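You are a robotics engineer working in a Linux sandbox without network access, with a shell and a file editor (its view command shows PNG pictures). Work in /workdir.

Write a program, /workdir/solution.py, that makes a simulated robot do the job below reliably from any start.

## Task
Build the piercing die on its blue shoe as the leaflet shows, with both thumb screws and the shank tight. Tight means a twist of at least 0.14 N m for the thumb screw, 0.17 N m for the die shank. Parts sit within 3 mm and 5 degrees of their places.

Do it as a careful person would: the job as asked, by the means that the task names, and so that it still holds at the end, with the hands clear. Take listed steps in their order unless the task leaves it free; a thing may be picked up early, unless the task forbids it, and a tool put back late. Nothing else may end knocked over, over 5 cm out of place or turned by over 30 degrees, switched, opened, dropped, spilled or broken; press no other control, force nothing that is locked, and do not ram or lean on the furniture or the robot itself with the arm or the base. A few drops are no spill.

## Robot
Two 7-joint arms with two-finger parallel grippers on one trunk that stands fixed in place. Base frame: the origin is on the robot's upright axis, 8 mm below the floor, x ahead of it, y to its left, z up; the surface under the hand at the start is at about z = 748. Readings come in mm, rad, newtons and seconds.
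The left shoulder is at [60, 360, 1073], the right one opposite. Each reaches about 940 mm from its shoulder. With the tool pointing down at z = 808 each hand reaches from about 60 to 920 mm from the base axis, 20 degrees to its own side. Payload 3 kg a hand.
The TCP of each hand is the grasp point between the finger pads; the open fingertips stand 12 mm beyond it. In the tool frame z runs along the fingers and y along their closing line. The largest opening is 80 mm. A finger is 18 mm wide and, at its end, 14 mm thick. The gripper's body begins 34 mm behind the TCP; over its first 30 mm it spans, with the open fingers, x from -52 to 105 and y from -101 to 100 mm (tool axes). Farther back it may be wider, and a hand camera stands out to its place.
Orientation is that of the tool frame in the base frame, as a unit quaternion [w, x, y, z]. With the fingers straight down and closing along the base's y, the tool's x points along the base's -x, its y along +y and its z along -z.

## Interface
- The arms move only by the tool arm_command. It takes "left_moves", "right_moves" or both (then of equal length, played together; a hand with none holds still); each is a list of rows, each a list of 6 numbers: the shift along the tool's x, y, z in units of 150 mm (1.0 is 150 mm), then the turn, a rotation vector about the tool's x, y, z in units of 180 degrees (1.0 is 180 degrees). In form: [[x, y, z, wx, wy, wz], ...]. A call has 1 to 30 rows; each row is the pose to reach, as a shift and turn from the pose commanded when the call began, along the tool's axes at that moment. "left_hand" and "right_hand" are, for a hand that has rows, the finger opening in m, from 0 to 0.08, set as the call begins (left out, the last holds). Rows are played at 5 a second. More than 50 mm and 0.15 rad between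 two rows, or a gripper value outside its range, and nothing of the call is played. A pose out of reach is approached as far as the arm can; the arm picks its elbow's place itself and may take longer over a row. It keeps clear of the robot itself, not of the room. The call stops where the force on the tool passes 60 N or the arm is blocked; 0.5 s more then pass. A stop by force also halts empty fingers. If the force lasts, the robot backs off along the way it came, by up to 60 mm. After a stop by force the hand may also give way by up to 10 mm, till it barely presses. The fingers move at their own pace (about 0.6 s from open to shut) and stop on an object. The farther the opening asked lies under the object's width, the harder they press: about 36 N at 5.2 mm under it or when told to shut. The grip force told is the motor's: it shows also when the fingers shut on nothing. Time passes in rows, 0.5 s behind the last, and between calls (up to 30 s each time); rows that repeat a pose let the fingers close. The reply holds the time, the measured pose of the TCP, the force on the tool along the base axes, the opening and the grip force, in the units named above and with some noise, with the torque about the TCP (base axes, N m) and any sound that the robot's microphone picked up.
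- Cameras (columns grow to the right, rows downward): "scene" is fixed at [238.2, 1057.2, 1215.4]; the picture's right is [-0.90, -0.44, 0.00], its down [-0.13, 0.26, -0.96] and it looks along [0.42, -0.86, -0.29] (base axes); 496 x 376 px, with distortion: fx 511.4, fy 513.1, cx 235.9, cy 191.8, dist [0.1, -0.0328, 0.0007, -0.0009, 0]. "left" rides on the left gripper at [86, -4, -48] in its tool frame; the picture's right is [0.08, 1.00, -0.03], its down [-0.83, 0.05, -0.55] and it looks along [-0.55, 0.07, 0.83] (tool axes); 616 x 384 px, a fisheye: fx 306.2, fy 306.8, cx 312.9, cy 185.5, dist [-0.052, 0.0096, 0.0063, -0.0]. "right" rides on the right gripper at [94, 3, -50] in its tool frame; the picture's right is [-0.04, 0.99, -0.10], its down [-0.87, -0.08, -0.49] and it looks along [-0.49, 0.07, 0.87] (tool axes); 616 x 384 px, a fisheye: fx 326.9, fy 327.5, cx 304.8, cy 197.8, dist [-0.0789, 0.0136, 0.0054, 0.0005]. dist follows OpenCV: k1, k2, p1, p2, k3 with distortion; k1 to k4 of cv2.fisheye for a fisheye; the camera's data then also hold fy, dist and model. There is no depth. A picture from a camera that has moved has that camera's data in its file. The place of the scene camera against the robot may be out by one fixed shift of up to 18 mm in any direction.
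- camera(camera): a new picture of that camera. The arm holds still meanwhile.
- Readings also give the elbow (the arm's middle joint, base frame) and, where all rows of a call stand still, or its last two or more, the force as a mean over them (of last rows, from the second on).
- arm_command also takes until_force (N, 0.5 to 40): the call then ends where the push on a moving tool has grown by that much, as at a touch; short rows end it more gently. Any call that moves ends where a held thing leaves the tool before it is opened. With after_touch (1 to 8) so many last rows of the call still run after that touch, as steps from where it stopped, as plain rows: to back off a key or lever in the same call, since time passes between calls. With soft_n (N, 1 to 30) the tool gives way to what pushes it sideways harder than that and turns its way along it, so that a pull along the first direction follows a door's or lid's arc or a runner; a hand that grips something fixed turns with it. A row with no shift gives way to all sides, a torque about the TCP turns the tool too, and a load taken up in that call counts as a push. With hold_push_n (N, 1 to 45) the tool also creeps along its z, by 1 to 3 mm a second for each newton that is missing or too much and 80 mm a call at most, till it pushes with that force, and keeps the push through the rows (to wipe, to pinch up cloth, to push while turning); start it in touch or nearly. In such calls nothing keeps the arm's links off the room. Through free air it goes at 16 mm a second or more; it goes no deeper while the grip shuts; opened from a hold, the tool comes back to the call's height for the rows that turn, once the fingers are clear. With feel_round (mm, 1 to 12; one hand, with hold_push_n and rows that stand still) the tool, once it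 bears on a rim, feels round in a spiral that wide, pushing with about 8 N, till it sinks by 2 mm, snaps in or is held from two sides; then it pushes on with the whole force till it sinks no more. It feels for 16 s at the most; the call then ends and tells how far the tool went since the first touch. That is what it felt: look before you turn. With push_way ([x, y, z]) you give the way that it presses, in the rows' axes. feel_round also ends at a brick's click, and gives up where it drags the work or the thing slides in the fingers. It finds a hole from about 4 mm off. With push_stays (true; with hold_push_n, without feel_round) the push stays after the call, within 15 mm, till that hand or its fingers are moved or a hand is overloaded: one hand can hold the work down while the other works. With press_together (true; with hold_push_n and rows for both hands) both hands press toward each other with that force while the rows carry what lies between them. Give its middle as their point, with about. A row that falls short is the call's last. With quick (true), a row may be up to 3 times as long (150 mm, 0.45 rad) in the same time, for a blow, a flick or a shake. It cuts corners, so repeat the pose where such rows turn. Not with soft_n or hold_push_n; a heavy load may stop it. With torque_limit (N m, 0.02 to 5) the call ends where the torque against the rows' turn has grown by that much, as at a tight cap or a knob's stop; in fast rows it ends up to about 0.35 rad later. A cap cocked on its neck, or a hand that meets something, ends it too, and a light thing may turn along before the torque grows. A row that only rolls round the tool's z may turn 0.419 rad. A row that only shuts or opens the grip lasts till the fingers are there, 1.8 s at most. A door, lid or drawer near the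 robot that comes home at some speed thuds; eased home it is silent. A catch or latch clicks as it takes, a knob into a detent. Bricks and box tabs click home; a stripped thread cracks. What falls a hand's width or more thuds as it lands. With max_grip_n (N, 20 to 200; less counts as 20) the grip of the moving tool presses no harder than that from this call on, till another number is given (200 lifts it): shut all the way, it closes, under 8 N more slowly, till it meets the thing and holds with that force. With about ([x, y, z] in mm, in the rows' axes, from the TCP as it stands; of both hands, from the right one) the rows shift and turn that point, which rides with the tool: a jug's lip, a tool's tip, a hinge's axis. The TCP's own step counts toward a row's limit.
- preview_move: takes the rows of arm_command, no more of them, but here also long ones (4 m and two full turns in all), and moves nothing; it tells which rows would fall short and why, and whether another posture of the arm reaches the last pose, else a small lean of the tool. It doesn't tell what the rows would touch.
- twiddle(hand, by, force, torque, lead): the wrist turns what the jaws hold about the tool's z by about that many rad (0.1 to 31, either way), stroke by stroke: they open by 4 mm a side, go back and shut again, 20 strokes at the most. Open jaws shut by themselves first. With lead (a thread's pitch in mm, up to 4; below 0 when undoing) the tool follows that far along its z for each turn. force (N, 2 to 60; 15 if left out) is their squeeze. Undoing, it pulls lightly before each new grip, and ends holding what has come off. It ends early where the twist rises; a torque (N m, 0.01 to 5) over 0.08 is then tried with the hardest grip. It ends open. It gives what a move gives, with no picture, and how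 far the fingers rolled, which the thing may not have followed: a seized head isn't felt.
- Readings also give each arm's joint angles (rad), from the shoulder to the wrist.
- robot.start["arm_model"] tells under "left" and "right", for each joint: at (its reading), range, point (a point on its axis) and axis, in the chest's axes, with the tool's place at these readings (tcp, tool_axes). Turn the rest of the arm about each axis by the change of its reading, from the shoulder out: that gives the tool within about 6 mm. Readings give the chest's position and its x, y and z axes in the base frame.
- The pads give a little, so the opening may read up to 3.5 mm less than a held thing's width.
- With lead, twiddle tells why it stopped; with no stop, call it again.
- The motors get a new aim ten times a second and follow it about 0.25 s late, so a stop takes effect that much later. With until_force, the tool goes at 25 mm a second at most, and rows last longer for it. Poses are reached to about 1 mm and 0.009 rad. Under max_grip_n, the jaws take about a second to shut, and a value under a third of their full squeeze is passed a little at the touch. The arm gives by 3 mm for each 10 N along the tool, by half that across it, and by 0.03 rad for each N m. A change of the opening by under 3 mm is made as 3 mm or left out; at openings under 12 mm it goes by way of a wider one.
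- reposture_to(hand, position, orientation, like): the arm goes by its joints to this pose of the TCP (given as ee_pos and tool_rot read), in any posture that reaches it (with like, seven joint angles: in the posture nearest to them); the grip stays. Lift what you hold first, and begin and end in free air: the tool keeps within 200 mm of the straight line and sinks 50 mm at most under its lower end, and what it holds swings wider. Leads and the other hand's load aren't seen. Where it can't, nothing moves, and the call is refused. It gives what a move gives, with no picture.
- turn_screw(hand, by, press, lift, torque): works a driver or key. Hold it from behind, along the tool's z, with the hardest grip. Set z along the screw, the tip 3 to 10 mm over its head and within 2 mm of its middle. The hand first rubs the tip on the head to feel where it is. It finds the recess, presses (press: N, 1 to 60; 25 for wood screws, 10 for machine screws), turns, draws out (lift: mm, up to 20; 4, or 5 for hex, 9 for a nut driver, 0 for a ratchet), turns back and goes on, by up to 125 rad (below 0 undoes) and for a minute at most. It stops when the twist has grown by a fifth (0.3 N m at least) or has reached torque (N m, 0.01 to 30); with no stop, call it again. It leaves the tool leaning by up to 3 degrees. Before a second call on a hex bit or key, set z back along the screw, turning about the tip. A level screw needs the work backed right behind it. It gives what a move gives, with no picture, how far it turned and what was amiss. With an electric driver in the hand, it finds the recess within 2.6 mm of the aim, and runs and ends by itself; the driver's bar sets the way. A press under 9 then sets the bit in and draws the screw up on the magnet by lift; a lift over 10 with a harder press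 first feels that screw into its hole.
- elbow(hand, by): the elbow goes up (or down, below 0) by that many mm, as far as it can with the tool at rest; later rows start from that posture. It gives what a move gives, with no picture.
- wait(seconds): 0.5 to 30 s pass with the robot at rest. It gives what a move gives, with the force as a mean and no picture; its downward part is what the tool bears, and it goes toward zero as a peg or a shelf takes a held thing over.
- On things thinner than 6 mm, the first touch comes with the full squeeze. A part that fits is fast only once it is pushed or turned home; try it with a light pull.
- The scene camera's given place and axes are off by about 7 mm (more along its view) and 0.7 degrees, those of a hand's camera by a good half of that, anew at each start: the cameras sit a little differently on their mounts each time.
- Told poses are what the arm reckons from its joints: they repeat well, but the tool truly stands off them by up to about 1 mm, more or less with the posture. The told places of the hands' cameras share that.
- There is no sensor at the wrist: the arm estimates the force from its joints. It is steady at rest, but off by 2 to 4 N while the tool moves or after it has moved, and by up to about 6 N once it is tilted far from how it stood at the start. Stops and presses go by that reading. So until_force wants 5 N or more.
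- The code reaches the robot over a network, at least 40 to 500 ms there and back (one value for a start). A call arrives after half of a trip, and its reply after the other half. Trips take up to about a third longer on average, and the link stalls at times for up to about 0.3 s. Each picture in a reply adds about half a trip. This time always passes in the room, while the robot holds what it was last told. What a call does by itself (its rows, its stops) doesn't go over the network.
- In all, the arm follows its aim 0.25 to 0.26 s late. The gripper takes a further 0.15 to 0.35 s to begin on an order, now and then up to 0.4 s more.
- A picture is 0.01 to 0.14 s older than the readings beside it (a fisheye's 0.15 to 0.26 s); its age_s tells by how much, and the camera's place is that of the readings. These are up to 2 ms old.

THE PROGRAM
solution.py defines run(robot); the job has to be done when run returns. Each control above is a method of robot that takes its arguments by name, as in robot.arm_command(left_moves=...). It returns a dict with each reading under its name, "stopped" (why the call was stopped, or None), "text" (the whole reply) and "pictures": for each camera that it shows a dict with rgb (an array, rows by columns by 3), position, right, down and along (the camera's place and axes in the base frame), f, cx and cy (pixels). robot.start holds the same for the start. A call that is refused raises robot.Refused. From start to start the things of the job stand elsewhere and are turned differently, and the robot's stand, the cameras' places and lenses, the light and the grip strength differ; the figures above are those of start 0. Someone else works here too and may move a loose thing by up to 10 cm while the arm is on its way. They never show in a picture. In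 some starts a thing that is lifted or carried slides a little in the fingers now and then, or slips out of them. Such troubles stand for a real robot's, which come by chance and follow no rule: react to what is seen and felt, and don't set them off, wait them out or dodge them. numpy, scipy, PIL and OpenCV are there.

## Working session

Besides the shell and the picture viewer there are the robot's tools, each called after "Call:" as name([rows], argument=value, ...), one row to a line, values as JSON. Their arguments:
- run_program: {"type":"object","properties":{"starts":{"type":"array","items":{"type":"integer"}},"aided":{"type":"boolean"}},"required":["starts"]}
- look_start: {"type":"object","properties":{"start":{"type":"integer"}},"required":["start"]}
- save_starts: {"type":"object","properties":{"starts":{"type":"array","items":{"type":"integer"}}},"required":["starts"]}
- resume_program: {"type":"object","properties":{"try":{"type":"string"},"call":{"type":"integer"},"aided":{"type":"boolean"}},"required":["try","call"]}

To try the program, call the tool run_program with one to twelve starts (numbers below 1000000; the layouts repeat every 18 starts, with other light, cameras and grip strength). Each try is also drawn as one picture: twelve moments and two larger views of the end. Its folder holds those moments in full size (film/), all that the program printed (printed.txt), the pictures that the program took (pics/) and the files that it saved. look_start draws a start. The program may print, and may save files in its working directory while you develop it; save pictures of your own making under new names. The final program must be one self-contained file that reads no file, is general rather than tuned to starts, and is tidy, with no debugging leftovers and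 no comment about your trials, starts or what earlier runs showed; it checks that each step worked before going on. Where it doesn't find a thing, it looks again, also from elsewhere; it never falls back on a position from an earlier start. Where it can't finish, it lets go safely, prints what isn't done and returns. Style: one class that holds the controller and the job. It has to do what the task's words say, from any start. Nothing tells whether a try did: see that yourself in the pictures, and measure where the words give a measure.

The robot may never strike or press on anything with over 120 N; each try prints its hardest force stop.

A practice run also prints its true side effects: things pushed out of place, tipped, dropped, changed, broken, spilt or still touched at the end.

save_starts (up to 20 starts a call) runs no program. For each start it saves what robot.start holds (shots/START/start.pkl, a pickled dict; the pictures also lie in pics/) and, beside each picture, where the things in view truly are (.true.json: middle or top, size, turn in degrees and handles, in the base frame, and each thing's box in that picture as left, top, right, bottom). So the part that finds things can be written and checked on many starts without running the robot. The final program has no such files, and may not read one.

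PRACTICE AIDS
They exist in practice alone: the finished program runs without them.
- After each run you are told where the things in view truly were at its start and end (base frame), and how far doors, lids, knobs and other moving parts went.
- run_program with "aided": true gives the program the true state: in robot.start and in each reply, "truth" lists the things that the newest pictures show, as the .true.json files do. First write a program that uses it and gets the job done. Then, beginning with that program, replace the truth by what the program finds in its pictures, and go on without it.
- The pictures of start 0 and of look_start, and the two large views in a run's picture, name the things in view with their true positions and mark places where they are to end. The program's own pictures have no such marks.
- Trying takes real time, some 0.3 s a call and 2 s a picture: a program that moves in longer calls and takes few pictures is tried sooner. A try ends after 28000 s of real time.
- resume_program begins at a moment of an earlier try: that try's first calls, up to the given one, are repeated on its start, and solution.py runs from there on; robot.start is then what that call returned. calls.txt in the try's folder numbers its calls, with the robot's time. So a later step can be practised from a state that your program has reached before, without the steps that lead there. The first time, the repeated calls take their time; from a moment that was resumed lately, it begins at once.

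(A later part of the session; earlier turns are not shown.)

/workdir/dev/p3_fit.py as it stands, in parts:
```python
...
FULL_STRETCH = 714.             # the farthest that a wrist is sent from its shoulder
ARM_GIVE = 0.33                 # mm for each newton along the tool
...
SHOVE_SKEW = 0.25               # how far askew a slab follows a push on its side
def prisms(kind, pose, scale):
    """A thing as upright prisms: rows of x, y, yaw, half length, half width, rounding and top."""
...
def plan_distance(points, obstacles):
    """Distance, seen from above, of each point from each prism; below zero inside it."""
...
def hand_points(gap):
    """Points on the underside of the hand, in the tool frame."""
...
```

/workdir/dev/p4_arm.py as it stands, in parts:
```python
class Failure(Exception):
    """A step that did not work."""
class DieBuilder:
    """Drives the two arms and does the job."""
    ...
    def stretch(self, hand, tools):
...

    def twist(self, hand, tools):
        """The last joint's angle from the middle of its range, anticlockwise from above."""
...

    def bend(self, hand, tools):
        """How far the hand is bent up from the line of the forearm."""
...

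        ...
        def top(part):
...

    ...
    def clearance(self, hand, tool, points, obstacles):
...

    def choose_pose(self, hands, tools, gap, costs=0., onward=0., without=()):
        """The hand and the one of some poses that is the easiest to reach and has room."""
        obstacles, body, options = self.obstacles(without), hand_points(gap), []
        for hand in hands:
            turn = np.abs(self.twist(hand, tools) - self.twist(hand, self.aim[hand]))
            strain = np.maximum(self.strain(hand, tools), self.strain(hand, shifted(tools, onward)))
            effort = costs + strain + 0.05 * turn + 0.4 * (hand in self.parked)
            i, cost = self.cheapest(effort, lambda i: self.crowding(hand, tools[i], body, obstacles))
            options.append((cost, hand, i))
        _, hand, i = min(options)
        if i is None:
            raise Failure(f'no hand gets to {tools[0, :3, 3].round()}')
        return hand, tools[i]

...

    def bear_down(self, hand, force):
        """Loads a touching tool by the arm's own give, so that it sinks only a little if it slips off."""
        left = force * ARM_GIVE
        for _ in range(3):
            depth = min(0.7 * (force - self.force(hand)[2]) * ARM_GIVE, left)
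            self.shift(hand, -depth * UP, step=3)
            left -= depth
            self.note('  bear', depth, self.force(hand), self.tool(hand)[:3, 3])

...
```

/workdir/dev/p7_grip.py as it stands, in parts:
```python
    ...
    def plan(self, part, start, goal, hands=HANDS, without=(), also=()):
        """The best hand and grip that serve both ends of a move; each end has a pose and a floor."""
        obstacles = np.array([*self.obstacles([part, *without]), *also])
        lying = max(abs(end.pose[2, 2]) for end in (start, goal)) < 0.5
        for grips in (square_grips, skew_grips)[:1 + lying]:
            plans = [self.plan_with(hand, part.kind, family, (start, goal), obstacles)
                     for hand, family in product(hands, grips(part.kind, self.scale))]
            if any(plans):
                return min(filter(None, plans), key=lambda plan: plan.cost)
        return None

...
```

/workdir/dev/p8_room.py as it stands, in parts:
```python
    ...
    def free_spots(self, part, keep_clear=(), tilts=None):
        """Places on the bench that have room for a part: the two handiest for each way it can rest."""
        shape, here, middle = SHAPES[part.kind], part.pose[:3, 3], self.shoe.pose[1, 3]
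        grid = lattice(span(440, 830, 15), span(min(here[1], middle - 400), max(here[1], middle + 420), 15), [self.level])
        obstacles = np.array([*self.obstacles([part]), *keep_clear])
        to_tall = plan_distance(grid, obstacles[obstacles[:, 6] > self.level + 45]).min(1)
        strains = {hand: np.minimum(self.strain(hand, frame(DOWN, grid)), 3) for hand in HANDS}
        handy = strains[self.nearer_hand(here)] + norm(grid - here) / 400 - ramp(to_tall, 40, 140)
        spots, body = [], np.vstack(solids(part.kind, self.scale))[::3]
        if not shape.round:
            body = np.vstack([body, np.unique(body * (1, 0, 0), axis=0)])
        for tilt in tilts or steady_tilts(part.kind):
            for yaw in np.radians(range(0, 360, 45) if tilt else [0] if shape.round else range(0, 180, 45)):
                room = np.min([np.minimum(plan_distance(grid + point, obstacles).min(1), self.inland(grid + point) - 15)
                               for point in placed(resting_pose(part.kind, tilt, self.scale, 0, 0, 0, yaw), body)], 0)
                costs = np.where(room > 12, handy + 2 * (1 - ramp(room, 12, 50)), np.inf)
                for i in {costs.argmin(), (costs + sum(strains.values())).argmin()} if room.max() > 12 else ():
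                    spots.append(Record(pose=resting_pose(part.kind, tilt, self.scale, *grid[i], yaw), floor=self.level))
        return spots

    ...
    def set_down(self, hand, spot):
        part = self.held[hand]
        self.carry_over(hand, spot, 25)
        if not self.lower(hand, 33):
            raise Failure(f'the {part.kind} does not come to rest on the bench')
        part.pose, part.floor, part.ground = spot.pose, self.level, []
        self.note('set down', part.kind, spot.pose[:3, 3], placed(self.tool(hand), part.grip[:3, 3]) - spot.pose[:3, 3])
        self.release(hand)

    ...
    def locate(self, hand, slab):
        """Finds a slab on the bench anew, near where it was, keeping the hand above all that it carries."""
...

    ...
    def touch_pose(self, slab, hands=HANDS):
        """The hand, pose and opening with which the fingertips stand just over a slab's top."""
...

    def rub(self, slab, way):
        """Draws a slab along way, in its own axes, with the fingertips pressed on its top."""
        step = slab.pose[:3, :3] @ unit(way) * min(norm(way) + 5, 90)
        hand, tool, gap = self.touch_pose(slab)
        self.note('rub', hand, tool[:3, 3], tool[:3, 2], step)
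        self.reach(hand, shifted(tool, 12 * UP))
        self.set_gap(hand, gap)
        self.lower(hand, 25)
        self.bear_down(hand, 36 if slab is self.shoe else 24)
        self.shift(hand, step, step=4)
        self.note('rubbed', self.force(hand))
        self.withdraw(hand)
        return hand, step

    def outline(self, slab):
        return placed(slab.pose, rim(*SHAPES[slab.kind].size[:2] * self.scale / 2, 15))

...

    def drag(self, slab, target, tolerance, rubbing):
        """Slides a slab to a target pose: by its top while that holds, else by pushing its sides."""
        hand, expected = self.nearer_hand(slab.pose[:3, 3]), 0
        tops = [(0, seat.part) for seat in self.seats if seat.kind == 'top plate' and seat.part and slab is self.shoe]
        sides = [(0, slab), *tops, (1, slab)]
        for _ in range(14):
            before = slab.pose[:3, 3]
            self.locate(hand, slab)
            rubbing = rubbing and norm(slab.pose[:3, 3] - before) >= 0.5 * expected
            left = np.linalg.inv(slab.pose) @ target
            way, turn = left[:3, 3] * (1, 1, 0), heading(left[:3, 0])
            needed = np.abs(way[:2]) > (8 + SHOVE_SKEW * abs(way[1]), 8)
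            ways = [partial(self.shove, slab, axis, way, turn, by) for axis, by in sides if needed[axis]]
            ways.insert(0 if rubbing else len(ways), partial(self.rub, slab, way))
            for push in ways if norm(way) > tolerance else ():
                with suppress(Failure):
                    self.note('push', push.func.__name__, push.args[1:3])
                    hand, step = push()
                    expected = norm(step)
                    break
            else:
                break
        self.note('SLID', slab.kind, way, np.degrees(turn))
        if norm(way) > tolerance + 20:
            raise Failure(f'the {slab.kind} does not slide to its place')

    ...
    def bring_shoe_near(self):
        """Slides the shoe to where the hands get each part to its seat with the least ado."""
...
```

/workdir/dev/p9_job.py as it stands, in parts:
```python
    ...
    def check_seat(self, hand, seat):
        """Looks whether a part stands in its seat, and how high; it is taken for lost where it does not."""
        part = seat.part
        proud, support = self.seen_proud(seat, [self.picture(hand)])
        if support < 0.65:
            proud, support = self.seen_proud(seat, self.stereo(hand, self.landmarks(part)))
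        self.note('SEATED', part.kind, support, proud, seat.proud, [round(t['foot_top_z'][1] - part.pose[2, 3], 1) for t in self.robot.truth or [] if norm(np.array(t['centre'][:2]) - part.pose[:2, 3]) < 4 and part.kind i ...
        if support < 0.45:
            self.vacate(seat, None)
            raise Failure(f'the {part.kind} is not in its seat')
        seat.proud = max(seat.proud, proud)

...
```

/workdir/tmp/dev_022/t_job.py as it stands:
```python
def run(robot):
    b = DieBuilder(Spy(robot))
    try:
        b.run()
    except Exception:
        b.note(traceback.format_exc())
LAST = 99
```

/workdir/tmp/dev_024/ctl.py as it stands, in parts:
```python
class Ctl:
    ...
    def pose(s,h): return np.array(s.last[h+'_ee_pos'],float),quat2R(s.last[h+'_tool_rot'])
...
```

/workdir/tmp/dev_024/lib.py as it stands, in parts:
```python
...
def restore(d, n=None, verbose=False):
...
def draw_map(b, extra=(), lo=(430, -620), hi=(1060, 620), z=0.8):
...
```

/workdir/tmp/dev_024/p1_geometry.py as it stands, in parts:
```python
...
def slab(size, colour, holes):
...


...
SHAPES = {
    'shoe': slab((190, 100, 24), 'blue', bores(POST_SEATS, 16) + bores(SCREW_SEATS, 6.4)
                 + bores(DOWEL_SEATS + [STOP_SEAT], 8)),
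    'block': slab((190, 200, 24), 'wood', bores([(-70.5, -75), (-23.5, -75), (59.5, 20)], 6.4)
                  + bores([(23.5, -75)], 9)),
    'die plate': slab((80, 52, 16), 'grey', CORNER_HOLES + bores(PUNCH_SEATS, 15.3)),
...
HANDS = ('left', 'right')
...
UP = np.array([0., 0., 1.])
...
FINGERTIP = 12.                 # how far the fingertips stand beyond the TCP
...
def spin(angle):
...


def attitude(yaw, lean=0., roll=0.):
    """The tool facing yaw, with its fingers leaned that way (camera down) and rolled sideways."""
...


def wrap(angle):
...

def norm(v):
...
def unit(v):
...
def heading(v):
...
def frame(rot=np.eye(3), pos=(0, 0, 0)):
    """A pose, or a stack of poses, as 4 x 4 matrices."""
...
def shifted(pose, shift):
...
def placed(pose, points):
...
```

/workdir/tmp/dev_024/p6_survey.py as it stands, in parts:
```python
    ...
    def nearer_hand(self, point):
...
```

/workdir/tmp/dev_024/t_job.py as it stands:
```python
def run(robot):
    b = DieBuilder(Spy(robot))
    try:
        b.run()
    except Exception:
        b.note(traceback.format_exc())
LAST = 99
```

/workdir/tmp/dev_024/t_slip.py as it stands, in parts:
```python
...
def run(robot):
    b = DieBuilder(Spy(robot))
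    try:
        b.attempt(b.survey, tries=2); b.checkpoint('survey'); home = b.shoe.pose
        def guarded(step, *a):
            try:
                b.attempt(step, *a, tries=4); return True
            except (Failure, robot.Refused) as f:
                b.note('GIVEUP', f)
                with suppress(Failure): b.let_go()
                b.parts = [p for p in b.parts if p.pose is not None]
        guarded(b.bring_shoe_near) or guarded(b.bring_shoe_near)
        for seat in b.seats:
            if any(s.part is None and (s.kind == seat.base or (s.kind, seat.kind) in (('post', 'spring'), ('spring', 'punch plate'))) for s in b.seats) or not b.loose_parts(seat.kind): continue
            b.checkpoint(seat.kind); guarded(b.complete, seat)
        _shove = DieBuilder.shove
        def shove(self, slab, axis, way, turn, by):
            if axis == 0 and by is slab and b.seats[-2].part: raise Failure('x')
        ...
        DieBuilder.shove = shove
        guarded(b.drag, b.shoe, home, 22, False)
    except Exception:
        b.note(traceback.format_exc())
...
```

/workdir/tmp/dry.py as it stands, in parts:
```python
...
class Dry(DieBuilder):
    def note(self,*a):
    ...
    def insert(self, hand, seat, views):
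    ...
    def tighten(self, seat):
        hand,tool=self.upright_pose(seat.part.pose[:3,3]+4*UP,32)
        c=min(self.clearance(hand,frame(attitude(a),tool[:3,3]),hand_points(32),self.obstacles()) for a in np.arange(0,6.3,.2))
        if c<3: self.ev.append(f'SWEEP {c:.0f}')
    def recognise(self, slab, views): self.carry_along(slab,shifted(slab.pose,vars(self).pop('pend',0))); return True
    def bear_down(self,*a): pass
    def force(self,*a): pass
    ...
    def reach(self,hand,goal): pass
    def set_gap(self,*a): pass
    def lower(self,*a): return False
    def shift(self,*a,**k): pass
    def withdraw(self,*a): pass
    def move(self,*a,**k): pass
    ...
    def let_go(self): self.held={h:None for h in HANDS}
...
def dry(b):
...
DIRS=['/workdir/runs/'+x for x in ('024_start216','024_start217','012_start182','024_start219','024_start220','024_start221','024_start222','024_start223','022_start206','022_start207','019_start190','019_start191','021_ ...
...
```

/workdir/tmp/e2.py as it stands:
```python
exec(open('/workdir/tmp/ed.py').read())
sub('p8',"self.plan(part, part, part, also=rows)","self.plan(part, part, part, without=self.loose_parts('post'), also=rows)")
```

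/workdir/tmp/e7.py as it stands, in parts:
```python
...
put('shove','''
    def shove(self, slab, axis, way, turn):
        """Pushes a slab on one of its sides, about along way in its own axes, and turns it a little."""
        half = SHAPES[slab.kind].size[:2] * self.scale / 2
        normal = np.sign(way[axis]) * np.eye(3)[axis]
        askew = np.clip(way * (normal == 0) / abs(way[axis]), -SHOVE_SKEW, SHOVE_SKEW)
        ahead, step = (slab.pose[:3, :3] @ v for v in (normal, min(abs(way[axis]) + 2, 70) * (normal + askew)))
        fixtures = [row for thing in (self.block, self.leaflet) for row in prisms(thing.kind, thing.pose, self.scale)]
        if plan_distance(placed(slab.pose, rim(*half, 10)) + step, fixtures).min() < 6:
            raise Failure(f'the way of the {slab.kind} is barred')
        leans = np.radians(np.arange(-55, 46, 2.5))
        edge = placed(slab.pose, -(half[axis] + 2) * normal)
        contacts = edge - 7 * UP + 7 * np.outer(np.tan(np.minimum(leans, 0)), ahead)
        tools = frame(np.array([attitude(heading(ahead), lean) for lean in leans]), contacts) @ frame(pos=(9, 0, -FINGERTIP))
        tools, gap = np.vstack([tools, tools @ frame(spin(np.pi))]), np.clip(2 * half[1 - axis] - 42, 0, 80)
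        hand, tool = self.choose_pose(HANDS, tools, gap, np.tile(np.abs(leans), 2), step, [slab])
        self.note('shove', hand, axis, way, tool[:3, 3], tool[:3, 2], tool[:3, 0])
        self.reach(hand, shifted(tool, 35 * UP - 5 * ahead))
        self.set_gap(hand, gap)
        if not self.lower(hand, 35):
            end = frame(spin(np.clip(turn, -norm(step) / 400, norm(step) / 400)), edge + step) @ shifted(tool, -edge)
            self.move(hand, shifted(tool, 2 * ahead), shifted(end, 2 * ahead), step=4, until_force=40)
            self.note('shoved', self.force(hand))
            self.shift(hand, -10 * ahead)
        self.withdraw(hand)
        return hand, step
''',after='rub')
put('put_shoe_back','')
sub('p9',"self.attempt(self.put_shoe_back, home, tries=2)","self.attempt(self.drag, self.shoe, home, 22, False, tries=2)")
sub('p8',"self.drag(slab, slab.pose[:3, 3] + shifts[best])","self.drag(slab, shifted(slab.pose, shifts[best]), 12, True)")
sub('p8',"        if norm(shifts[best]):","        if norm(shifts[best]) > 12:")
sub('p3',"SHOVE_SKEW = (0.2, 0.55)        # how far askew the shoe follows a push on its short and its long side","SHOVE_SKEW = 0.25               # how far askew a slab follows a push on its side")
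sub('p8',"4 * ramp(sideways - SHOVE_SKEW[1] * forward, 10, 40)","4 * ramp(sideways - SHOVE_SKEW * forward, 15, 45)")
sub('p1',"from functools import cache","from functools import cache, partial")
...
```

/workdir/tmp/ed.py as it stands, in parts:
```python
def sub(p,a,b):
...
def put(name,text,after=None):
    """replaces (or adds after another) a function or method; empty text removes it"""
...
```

```bash
cd /workdir && rm -rf tmp/dev_025 && cp -r dev tmp/dev_025 && cat > tmp/e60.py <<'EOF'
exec(open('/workdir/tmp/ed.py').read())
put('obstacles', '''
    def obstacles(self, without=(), also=()):
        rows = [(0, 0, 0, 0, 0, 0, 0), *also]
        for thing in self.things:
            if thing.pose is not None and not any(thing is other for other in (*without, *self.held.values())):
                rows += prisms(thing.kind, thing.pose, self.scale)
        return np.array(rows)
''')
sub('p4', "def choose_pose(self, hands, tools, gap, costs=0., onward=0., without=()):", "def choose_pose(self, hands, tools, gap, costs=0., onward=0., without=(), also=()):")
sub('p4', "obstacles, body, options = self.obstacles(without), hand_points(gap), []", "obstacles, body, options = self.obstacles(without, also), hand_points(gap), []")
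sub('p7', "obstacles = np.array([*self.obstacles([part, *without]), *also])", "obstacles = self.obstacles([part, *without], also)")
sub('p8', "obstacles = np.array([*self.obstacles([part]), *keep_clear])", "obstacles = self.obstacles([part], keep_clear)")
put('bear_down', '''
    def bear_down(self, hand, force):
        """Loads a touching tool by the arm's own give, so that it sinks only a little if it slips off."""
        for _ in range(4):
            self.shift(hand, (self.force(hand)[2] - force) * ARM_GIVE * UP, step=3)
            self.note('  bear', self.force(hand), self.tool(hand)[:3, 3])
''')
put('rub', '''
    def rub(self, slab, way):
        """Draws a slab along way, in its own axes, with the fingertips pressed on its top."""
        force, stroke = (36, 45) if slab is self.shoe else (16, 90)     # on the heavy shoe they may slip
        step = slab.pose[:3, :3] @ unit(way) * min(norm(way) + 5, stroke)
        hand, tool, gap = self.touch_pose(slab)
        self.note('rub', hand, tool[:3, 3], tool[:3, 2], step)
        self.reach(hand, shifted(tool, 12 * UP))
        self.set_gap(hand, gap)
        if self.lower(hand, 25):
            self.bear_down(hand, force)
            self.shift(hand, step, step=4)
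            self.note('rubbed', self.force(hand))
        self.withdraw(hand)
        return hand, step
''')
put('shove', '''
    def shove(self, slab, axis, way, turn):
        """Moves a slab about along way, in its own axes, and turns it a little, by pushing one of its sides."""
        half = SHAPES[slab.kind].size[:2] * self.scale / 2
        normal = np.sign(way[axis]) * np.eye(3)[axis]
        askew = np.clip(way * (normal == 0) / abs(way[axis]), -SHOVE_SKEW, SHOVE_SKEW)
        ahead, step = (slab.pose[:3, :3] @ v for v in (normal, min(abs(way[axis]) + 2, 70) * (normal + askew)))
        fixtures = [row for thing in (self.block, self.leaflet) for row in prisms(thing.kind, thing.pose, self.scale)]
        if plan_distance(self.outline(slab) + step, fixtures).min() < 6:
            raise Failure(f'the way of the {slab.kind} is barred')
        if axis == 1 and abs(way[0]) > 15:      # what a push from the side has left is made up by steering
            turn = np.clip(wrap(heading(way) - heading(normal)), turn - 0.2, turn + 0.2)
        leans = np.radians(np.arange(-55, 46, 2.5))
        edge = placed(slab.pose, -(half[axis] + 2) * normal)
        contacts = edge - 7 * UP + 7 * np.outer(np.tan(np.minimum(leans, 0)), ahead)
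        tools = frame(np.array([attitude(heading(ahead), lean) for lean in leans]), contacts) @ frame(pos=(9, 0, -FINGERTIP))
        tools = np.vstack([tools, tools @ frame(spin(np.pi))])
        gap, given_way = np.clip(2 * half[1 - axis] - 42, 0, 80), prisms(slab.kind, shifted(slab.pose, 10 * ahead), self.scale)
        hand, tool = self.choose_pose(HANDS, tools, gap, np.tile(np.abs(leans), 2), step, [slab], given_way)
        self.note('shove', hand, axis, way, tool[:3, 3], tool[:3, 2], tool[:3, 0])
        self.reach(hand, shifted(tool, 35 * UP - 5 * ahead))
        self.set_gap(hand, gap)
        if self.lower(hand, 35):
            self.unreached[hand].append(tool)
        else:
            end = frame(spin(np.clip(turn, -norm(step) / 400, norm(step) / 400)), edge + step) @ shifted(tool, -edge)
            self.move(hand, shifted(tool, 2 * ahead), shifted(end, 2 * ahead), step=4, until_force=40)
            self.note('shoved', self.force(hand))
            self.shift(hand, -10 * ahead)
        self.withdraw(hand)
        return hand, step
''')
put('drag', '''
    def drag(self, slab, target, tolerance, rubbing):
        """Slides a slab to a target pose: by its top while it follows straight, else by pushing its sides."""
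        hand, expected = self.nearer_hand(slab.pose[:3, 3]), 0
        for _ in range(18):
            before = slab.pose[:3, 3]
            self.locate(hand, slab)
            left = np.linalg.inv(slab.pose) @ target
            way, turn = left[:3, 3] * (1, 1, 0), heading(left[:3, 0])
            rubbing = rubbing and norm(slab.pose[:3, 3] - before) >= 0.5 * expected and abs(turn) < 0.12
            needed = np.abs(way[:2]) > (8 + 0.1 * abs(way[1]), 8)
            ways = [partial(self.shove, slab, axis, way, turn) for axis in np.flatnonzero(needed)]
            ways.insert(0 if rubbing else len(ways), partial(self.rub, slab, way))
            for push in ways if norm(way) > tolerance else ():
                with suppress(Failure):
                    self.note('push', push.func.__name__, push.args[1:3])
                    hand, step = push()
                    expected = norm(step)
                    break
            else:
                break
        self.note('SLID', slab.kind, way, np.degrees(turn))
        if norm(way) > tolerance + 22:
            raise Failure(f'the {slab.kind} does not slide to its place')
''')
sub('p8', "if not self.lower(hand, 33):", "if not self.lower(hand, 40):")
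sub('p9', "        if support < 0.65:\n            proud, support", "        if support < 0.65 or proud > max(seat.proud, 0) + 2.5:\n            proud, support")
EOF
python tmp/e60.py && python - <<'EOF'
s=open('/workdir/dev/t_slip.py').read()
a=s.index("        _shove = DieBuilder.shove"); b=s.index("        guarded(b.drag")
open('/workdir/dev/t_slip.py','w').write(s[:a]+s[b:])
EOF
./build.sh t_job.py; grep -n "obstacles\[:1\]\|obstacles\[0\]" dev/p*.py; (python tmp/dry.py 0 1 2 3 4 5 6 7 8 > tmp/dry_a.txt 2>&1 &  python tmp/dry.py 9 10 11 12 13 14 15 16 17 > tmp/dry_b.txt 2>&1; wait); cat tmp/dry_a.txt tmp/dry_b.txt
```

```text
2181 solution.py
dev/p4_arm.py:139:        flat = plan_distance(centres, np.vstack([obstacles[:1], near]))
0 68 r-spring r-stop pin r-screw(end) r-screw(end) rub-shoe rub-shoe rub-shoe rub-shoe r-screw(end) < shank:7.0 r-shank > < > top plate:6.2 r-top plate s0 s1 s1
1 23 r-screw(end) < > < >
2 42 r-die plate rub-shoe rub-shoe rub-shoe r-screw(end) < rub-punch plate > < > r-shank(end) s1 s1
3 61 r-spring r-spring r-button r-die plate r-screw(end) rub-shoe rub-shoe rub-shoe rub-shoe rub-shoe r-screw(end) < > < > s0 s1 s1 s1
4 35 r-spring r-punch plate r-shank(end) r-screw(end) rub-shoe rub-shoe rub-shoe rub-shoe < rub-top plate > < > s0 s1 s1
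5 57 r-button r-button r-top plate rub-shoe rub-shoe rub-shoe rub-shoe r-screw(end) < r-shank(end) > < > s0 s1 s1
6 43 r-die plate rub-shoe rub-shoe rub-shoe r-screw(end) r-screw(end) < > < > r-punch plate s0 s1 s1
7 46 r-stripper rub-shoe rub-shoe rub-shoe rub-shoe r-post r-screw(end) < > < > r-shank(end) s0 s0 s1
8 41 r-punch plate rub-shoe rub-shoe rub-shoe r-screw(end) r-screw(end) < > < > r-shank(end) s0 s0
9 44 r-spring r-button rub-shoe rub-shoe rub-shoe < > < > r-shank(end) s0 s1
10 70 r-spring r-button r-screw(end) rub-shoe rub-shoe rub-shoe r-screw(end) < shank:5.7 r-shank > < > r-shank(end) s1 s1
11 63 r-die plate r-shank screw:5.4 r-screw rub-shoe rub-shoe rub-shoe r-screw(end) < r-shank(end) > < > r-shank(end) s0 s1 s1
12 61 r-spring r-spring rub-die plate r-spring r-die plate r-button rub-shoe rub-shoe rub-shoe rub-shoe r-screw(end) < > < > s1 s0 s1
13 82 r-stop pin r-screw(end) r-screw(end) r-stripper rub-shoe rub-shoe rub-shoe rub-shoe r-button r-screw(end) < r-shank > < > r-shank(end) s1 s1 s1
14 35 r-shank(end) rub-shoe rub-shoe r-screw(end) < > < > r-shank(end) s1
15 39 r-shank(end) r-screw(end) rub-shoe rub-shoe rub-shoe r-screw(end) < > < > r-shank(end) s1 s1
16 63 r-shank(end) r-screw(end) r-stripper rub-shoe rub-shoe rub-shoe rub-shoe r-button rub-die plate r-screw(end) < r-punch plate rub-top plate > < > r-shank(end) s1 s1
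17 60 r-screw(end) r-screw(end) rub-shoe rub-shoe rub-shoe rub-shoe r-screw(end) r-screw(end) < > < > shank:6.9SKEW48 r-shank s1 s1 s1
```

```bash
cd /workdir && cat > tmp/dry2.py <<'EOF'
import sys
args=sys.argv[1:]; sys.argv=sys.argv[:1]
exec(open('/workdir/tmp/dry.py').read())
def rub(self,slab,way):
    hand,step=DieBuilder.rub(self,slab,way); self.pend=step*(.2 if slab is self.shoe else .93); self.ev.append('rub-'+slab.kind); return hand,step
Dry.rub=rub
_cp=DieBuilder.choose_pose
def cp(self,hands,tools,gap,costs=0.,onward=0.,without=(),also=()):
    h,t=_cp(self,hands,tools,gap,costs,onward,without,also)
    if len(also): self.ev.append(f'[{np.degrees(np.arccos(-t[2,2])):.0f},{t[2,0]:.1f}]')
    return h,t
Dry.choose_pose=cp
for a in args:
    b=restore(DIRS[int(a)]); vars(b).pop("note",0); b.__class__=Dry; b.ev=[]; b.unreached={h:[] for h in HANDS}; b.robot=Record(Refused=KeyError)
    for i in range(3):
        try: b.bring_shoe_near(); break
        except Failure as f: b.let_go(); b.ev.append('FAIL '+str(f))
    print(a,*[e for e in b.ev if not e.startswith('r-')],flush=True)
EOF
(python tmp/dry2.py 0 2 3 4 5 6 7 8 > tmp/dry_a.txt 2>&1 &  python tmp/dry2.py 9 10 11 12 13 14 15 16 17 > tmp/dry_b.txt 2>&1; wait); cat tmp/dry_a.txt tmp/dry_b.txt
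```

```text
0 rub-shoe rub-shoe [40,0.6] s1 [28,0.5] s0 [15,-0.3] s1
2 rub-shoe [10,-0.2] s1 [0,0.0] s1
/workdir/tmp/dry2.py:10: RuntimeWarning: invalid value encountered in arccos
  if len(also): self.ev.append(f'[{np.degrees(np.arccos(-t[2,2])):.0f},{t[2,0]:.1f}]')
3 rub-shoe [10,0.2] s0 [12,-0.2] s1 [nan,0.0] s1 [nan,0.0] s1
4 rub-shoe rub-shoe rub-shoe rub-shoe rub-shoe rub-shoe rub-shoe rub-shoe [45,0.7] s1 [5,0.1] s0
5 rub-shoe rub-shoe rub-shoe rub-shoe rub-shoe [40,0.6] s1 [0,0.0] s0 [5,-0.1] s1
6 rub-shoe [0,0.0] s0 [20,-0.3] s1 [0,0.0] s1
7 rub-shoe rub-shoe rub-shoe [27,-0.5] s1 [7,-0.1] s1 rub-shoe [40,0.6] s0
8 rub-shoe [35,0.6] s0 [5,0.1] s0
9 rub-shoe [0,0.0] s0 [32,0.5] s1
10 rub-shoe [0,0.0] s1 [0,0.0] s1
11 screw:5.4 rub-shoe rub-shoe [45,0.7] s1 [15,-0.3] s1
12 rub-die plate FAIL the die plate is still in the way rub-shoe [0,0.0] s0 [0,0.0] s1 [0,0.0] s1
13 rub-shoe [8,-0.1] s1 [0,0.0] s1 [0,0.0] s1
14 rub-shoe [0,0.0] s0 [23,-0.4] s1
15 rub-shoe [13,0.2] s1 [0,0.0] s1
16 rub-shoe [23,-0.4] s0 [10,-0.2] s1 [0,0.0] s1
17 rub-shoe [30,0.5] s1 [5,-0.1] s1 [2,0.0] s1
```

```bash
cd /workdir && for d in runs/01[89]* runs/02[0-5]*; do [ -f $d/log.txt ] || continue; s=${d##*start}; echo -n "${d#runs/} L$((s%18)): "; awk '/CHECKPOINT dowel/{exit} /rubbed/{r=$0; sub(/.*rubbed /,"",r); gsub(/ +/," ",r); k="R"} /shoved/{r=$0; sub(/.*shoved /,"",r); gsub(/ +/," ",r); k="S"} /located shoe/{if(k!="" && n++<3){m=$0; sub(/.*located shoe \[/,"",m); split(m,a," "); printf "%s%s %.0f; ", k, r, sqrt(a[1]^2+a[2]^2)}; k=""} /located [^s]/{k=""}' $d/log.txt; echo; done | cut -c1-150
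```

```text
018_start181 L1: 
018_start184 L4: 
018_start188 L8: 
018_start190 L10: 
019_start181 L1: 
019_start188 L8: 
019_start190 L10: 
019_start191 L11: 
020_start180 L0: 
020_start182 L2: 
020_start183 L3: 
020_start186 L6: 
020_start187 L7: 
020_start190 L10: 
020_start192 L12: 
020_start193 L13: 
020_start194 L14: 
020_start195 L15: 
020_start196 L16: 
020_start197 L17: 
021_start180 L0: 
021_start183 L3: 
021_start187 L7: 
021_start190 L10: 
021_start192 L12: 
021_start193 L13: 
021_start195 L15: 
021_start197 L17: S[ 5.2 -1.5 8.1] 36; S[12.7 1.7 4.6] 64; S[11. -0.4 2.1] 42; 
022_start199 L1: 
022_start200 L2: 
022_start202 L4: 
022_start203 L5: S[ 0.1 1.4 12.8] 11; S[ 5.8 -0.9 11.9] 11; S[ 9.1 -1.6 11.3] 23; 
022_start204 L6: 
022_start206 L8: S[9.3 9.2 9.7] 60; S[7.1 9.7 3.8] 27; S[ 9.1 -5.4 4.1] 25; 
022_start207 L9: 
022_start209 L11: 
023_start202 L4: 
024_start216 L0: 
024_start217 L1: 
024_start219 L3: S[ 2. -18.6 11.9] 46; S[ 8. -1.2 10.4] 48; S[12.9 0.5 3.1] 64; 
024_start220 L4: 
024_start221 L5: 
024_start222 L6: 
024_start223 L7: S[6.7 3.4 8.3] 63; S[4.8 3.5 3.7] 36; S[ 5.9 -6.1 1. ] 40; 
024_start233 L17: S[ 3.6 -10.9 -0.8] 11; S[ 9.9 -0.6 0.2] 19; 
025_start234 L0: R[ 2.5 1.1 -0.5] 6; R[ 3.3 -2. 9.5] 12; S[10.7 -0.4 11.4] 44; 
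025_start237 L3: R[ 4.2 -4.5 17.4] 5; S[ 1.1 -11.3 5.4] 47; S[ 6.9 -0.5 9.4] 63; 
025_start239 L5: R[ 5. -0.8 19.7] 82; R[ 5.9 0.8 18.9] 54; R[ 7.6 2. 17.3] 9; 
025_start242 L8: R[ 5.3 9.6 16.6] 0; S[ 7.3 -2.7 8.6] 24; S[ 2.6 4.6 11.3] 19; 
025_start243 L9: R[ 6.8 -0.5 13.1] 1; S[ 4. 2.1 12.7] 49; S[2.8 9.4 0.7] 20; 
025_start244 L10: R[ 8.7 -1.6 21.2] 58; R[ 7. -1.3 20. ] 53; R[ 8.7 0.7 22. ] 18; 
025_start245 L11: R[10.6 -1.9 14.4] 35; S[ 7.1 -4.7 9.3] 61; S[7.5 7.7 5.4] 16; 
025_start246 L12: R[11. -5.8 20.7] 70; R[ 7.9 -6.8 23.8] 54; 
025_start247 L13: R[ 8.6 -2.4 18.8] 57; R[ 8.3 -3.9 22. ] 58; R[10.1 -0.7 19.1] 47; 
```

```bash
cd /workdir && cat > tmp/dry3.py <<'EOF'
import sys
args=sys.argv[1:]; sys.argv=sys.argv[:1]
exec(open('/workdir/tmp/dry.py').read())
def cp(self,hands,tools,gap,costs=0.,onward=0.,without=(),also=()):
    for h in HANDS:
        out=[]
        for i in (0,2,4,6,8,10,14):
            t=tools[i]
            out.append(f"{np.degrees(np.arccos(-t[2,2])):.0f}:s{self.stretch(h,t)-FULL_STRETCH:.0f} b{self.bend(h,t):.2f} t{self.twist(h,t):.1f} c{self.clearance(h,t,hand_points(gap),self.obstacles(without)):.0f}/{self.clearance(h,t,hand_points(gap),self.obstacles(without,also)):.0f}")
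        print('  ',h,' | '.join(out))
    raise Failure('x')
Dry.choose_pose=cp
ims=[]
for a in args:
    b=restore(DIRS[int(a)]); vars(b).pop("note",0); b.__class__=Dry; b.ev=[]; b.unreached={h:[] for h in HANDS}; b.robot=Record(Refused=KeyError)
    print(a,b.shoe.pose[:3,3],np.degrees(heading(b.shoe.pose[:3,1])))
    with suppress(Failure): b.shove(b.shoe,1,np.array([0,-30.,0]),0)
    ims.append(draw_map(b,z=.5))
while len(ims)%3: ims.append(ims[0]*0)
cv2.imwrite('/workdir/tmp/m.png',np.vstack([np.hstack(ims[i:i+3]) for i in range(0,len(ims),3)]))
EOF
python tmp/dry3.py 0 4 5 7 11 8
```

```text
0 [828.47  -4.45 771.13] 17.704520075308796
   left 55:s13 b-0.51 t-1.0 c-37/-37 | 50:s14 b-0.61 t-1.1 c-25/-25 | 45:s18 b-0.71 t-1.2 c-11/-11 | 40:s22 b-0.81 t-1.3 c7/7 | 35:s27 b-0.90 t-1.4 c27/10 | 30:s34 b-0.99 t-1.4 c39/11 | 20:s51 b-1.15 t-1.5 c31/13
   right 55:s11 b-0.27 t2.0 c-15/-15 | 50:s9 b-0.38 t2.1 c-19/-19 | 45:s10 b-0.50 t2.1 c-12/-12 | 40:s13 b-0.61 t2.1 c9/8 | 35:s19 b-0.72 t2.2 c30/10 | 30:s26 b-0.84 t2.2 c39/11 | 20:s48 b-1.05 t2.2 c31/13
4 [881.19  29.13 769.52] 31.819175021742108
   left 55:s54 b-0.67 t-0.9 c9/-10 | 50:s56 b-0.76 t-1.0 c19/-4 | 45:s58 b-0.85 t-1.1 c25/2 | 40:s62 b-0.93 t-1.1 c31/8 | 35:s66 b-1.01 t-1.2 c37/10 | 30:s72 b-1.08 t-1.2 c38/11 | 20:s86 b-1.21 t-1.3 c41/13
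   right 55:s70 b-0.29 t2.7 c9/-10 | 50:s69 b-0.41 t2.6 c19/-4 | 45:s70 b-0.52 t2.6 c25/2 | 40:s74 b-0.63 t2.5 c31/8 | 35:s79 b-0.74 t2.5 c37/10 | 30:s87 b-0.85 t2.5 c38/11 | 20:s109 b-1.06 t2.5 c41/13
5 [848.89 -15.59 764.03] -21.992876522585934
   left 55:s40 b-0.27 t-2.2 c-31/-31 | 50:s38 b-0.38 t-2.2 c-5/-5 | 45:s39 b-0.49 t-2.2 c16/2 | 40:s42 b-0.61 t-2.3 c32/8 | 35:s47 b-0.72 t-2.3 c38/10 | 30:s55 b-0.83 t-2.3 c39/11 | 20:s76 b-1.05 t-2.3 c41/13
   right 55:s26 b-0.54 t1.0 c13/-10 | 50:s28 b-0.64 t1.1 c13/-4 | 45:s31 b-0.74 t1.2 c16/2 | 40:s35 b-0.83 t1.3 c26/8 | 35:s40 b-0.92 t1.3 c38/10 | 30:s47 b-1.00 t1.4 c39/11 | 20:s63 b-1.16 t1.5 c41/13
7 [818.43 -18.36 754.92] 44.660258352360565
   left 55:s42 b-1.01 t-0.7 c12/-10 | 50:s41 b-1.07 t-0.8 c19/-4 | 45:s41 b-1.11 t-0.8 c25/2 | 40:s42 b-1.15 t-0.9 c31/8 | 35:s43 b-1.19 t-0.9 c37/10 | 30:s45 b-1.22 t-0.9 c38/11 | 20:s52 b-1.29 t-1.0 c37/13
   right 55:s-2 b-0.16 t-3.0 c12/-10 | 50:s-2 b-0.27 t3.1 c19/-4 | 45:s-0 b-0.39 t3.0 c25/2 | 40:s3 b-0.54 t2.9 c31/8 | 35:s8 b-0.73 t2.9 c37/10 | 30:s16 b-0.84 t2.8 c38/11 | 20:s35 b-1.05 t2.8 c37/13
11 [824.45 -15.3  766.01] -33.58043732112786
   left 55:s17 b-0.27 t-2.7 c13/-10 | 50:s15 b-0.38 t-2.7 c9/-4 | 45:s16 b-0.49 t-2.6 c15/2 | 40:s19 b-0.61 t-2.6 c22/8 | 35:s24 b-0.72 t-2.5 c21/10 | 30:s32 b-0.83 t-2.5 c20/11 | 20:s53 b-1.05 t-2.5 c18/13
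   right 55:s14 b-0.72 t0.8 c13/-10 | 50:s14 b-0.81 t0.9 c19/-4 | 45:s16 b-0.89 t1.0 c23/2 | 40:s19 b-0.97 t1.0 c22/8 | 35:s23 b-1.04 t1.1 c21/10 | 30:s28 b-1.10 t1.2 c20/11 | 20:s40 b-1.22 t1.3 c18/13
8 [810.9  103.96 765.84] -32.28929095593403
   left 55:s-38 b0.06 t-3.0 c14/-10 | 50:s-39 b-0.05 t-2.9 c20/-4 | 45:s-38 b-0.17 t-2.8 c26/2 | 40:s-35 b-0.29 t-2.8 c32/8 | 35:s-30 b-0.42 t-2.7 c38/10 | 30:s-23 b-0.57 t-2.7 c39/11 | 20:s-2 b-0.90 t-2.6 c37/13
   right 55:s64 b-0.86 t0.8 c12/-10 | 50:s65 b-0.93 t0.9 c20/-4 | 45:s66 b-1.00 t0.9 c26/2 | 40:s68 b-1.06 t1.0 c32/8 | 35:s71 b-1.12 t1.0 c38/10 | 30:s75 b-1.17 t1.1 c39/11 | 20:s85 b-1.27 t1.2 c37/13
```

```bash
cd /workdir && for d in runs/01[89]* runs/02[0-4]*; do [ -f $d/log.txt ] || continue; s=${d##*start}; echo -n "${d#runs/} L$((s%18)): "; awk '/CHECKPOINT dowel/{exit} /shoved/{k="S"} /located shoe/{if(n++>0 && n<7){m=$0; sub(/.*located shoe \[/,"",m); split(m,a," "); printf "%s%.0f ", k, sqrt(a[1]^2+a[2]^2)}; k=""} /located [^s]/{k=""}' $d/log.txt; grep "hold_push_n': 36" $d/trace.txt | sed -n 2p | grep -o "F\[[^]]*\]" | tr '\n' ' '; echo; done | cut -c1-150
```

```text
018_start181 L1: 
018_start184 L4: 
018_start188 L8: 
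018_start190 L10: 
019_start181 L1: 
019_start188 L8: 89 41 
019_start190 L10: 
019_start191 L11: 83 23 13 
020_start180 L0: 
020_start182 L2: 86 
020_start183 L3: 
020_start186 L6: 71 40 
020_start187 L7: 75 69 7 5 
020_start190 L10: 
020_start192 L12: 
020_start193 L13: 86 82 
020_start194 L14: 65 
020_start195 L15: 77 39 
020_start196 L16: 87 19 
020_start197 L17: 16 60 62 0 17 
021_start180 L0: 82 54 
021_start183 L3: 57 74 40 14 
021_start187 L7: 71 72 16 
021_start190 L10: 74 71 12 
021_start192 L12: 88 56 
021_start193 L13: 85 85 
021_start195 L15: 74 41 
021_start197 L17: 25 S36 S64 S42 
022_start199 L1: 
022_start200 L2: 77 15 
022_start202 L4: 49 60 41 
022_start203 L5: 9 4 14 5 3 
022_start204 L6: 87 22 
022_start206 L8: 30 S60 S27 S25 
022_start207 L9: 83 17 
022_start209 L11: 88 37 
023_start202 L4: 
024_start216 L0: 83 47 
024_start217 L1: 
024_start219 L3: 4 S46 S48 S64 S54 
024_start220 L4: 87 75 
024_start221 L5: 76 67 
024_start222 L6: 89 18 
024_start223 L7: 18 S63 S36 5 39 
024_start233 L17: 67 61 19 S11 S19 
```

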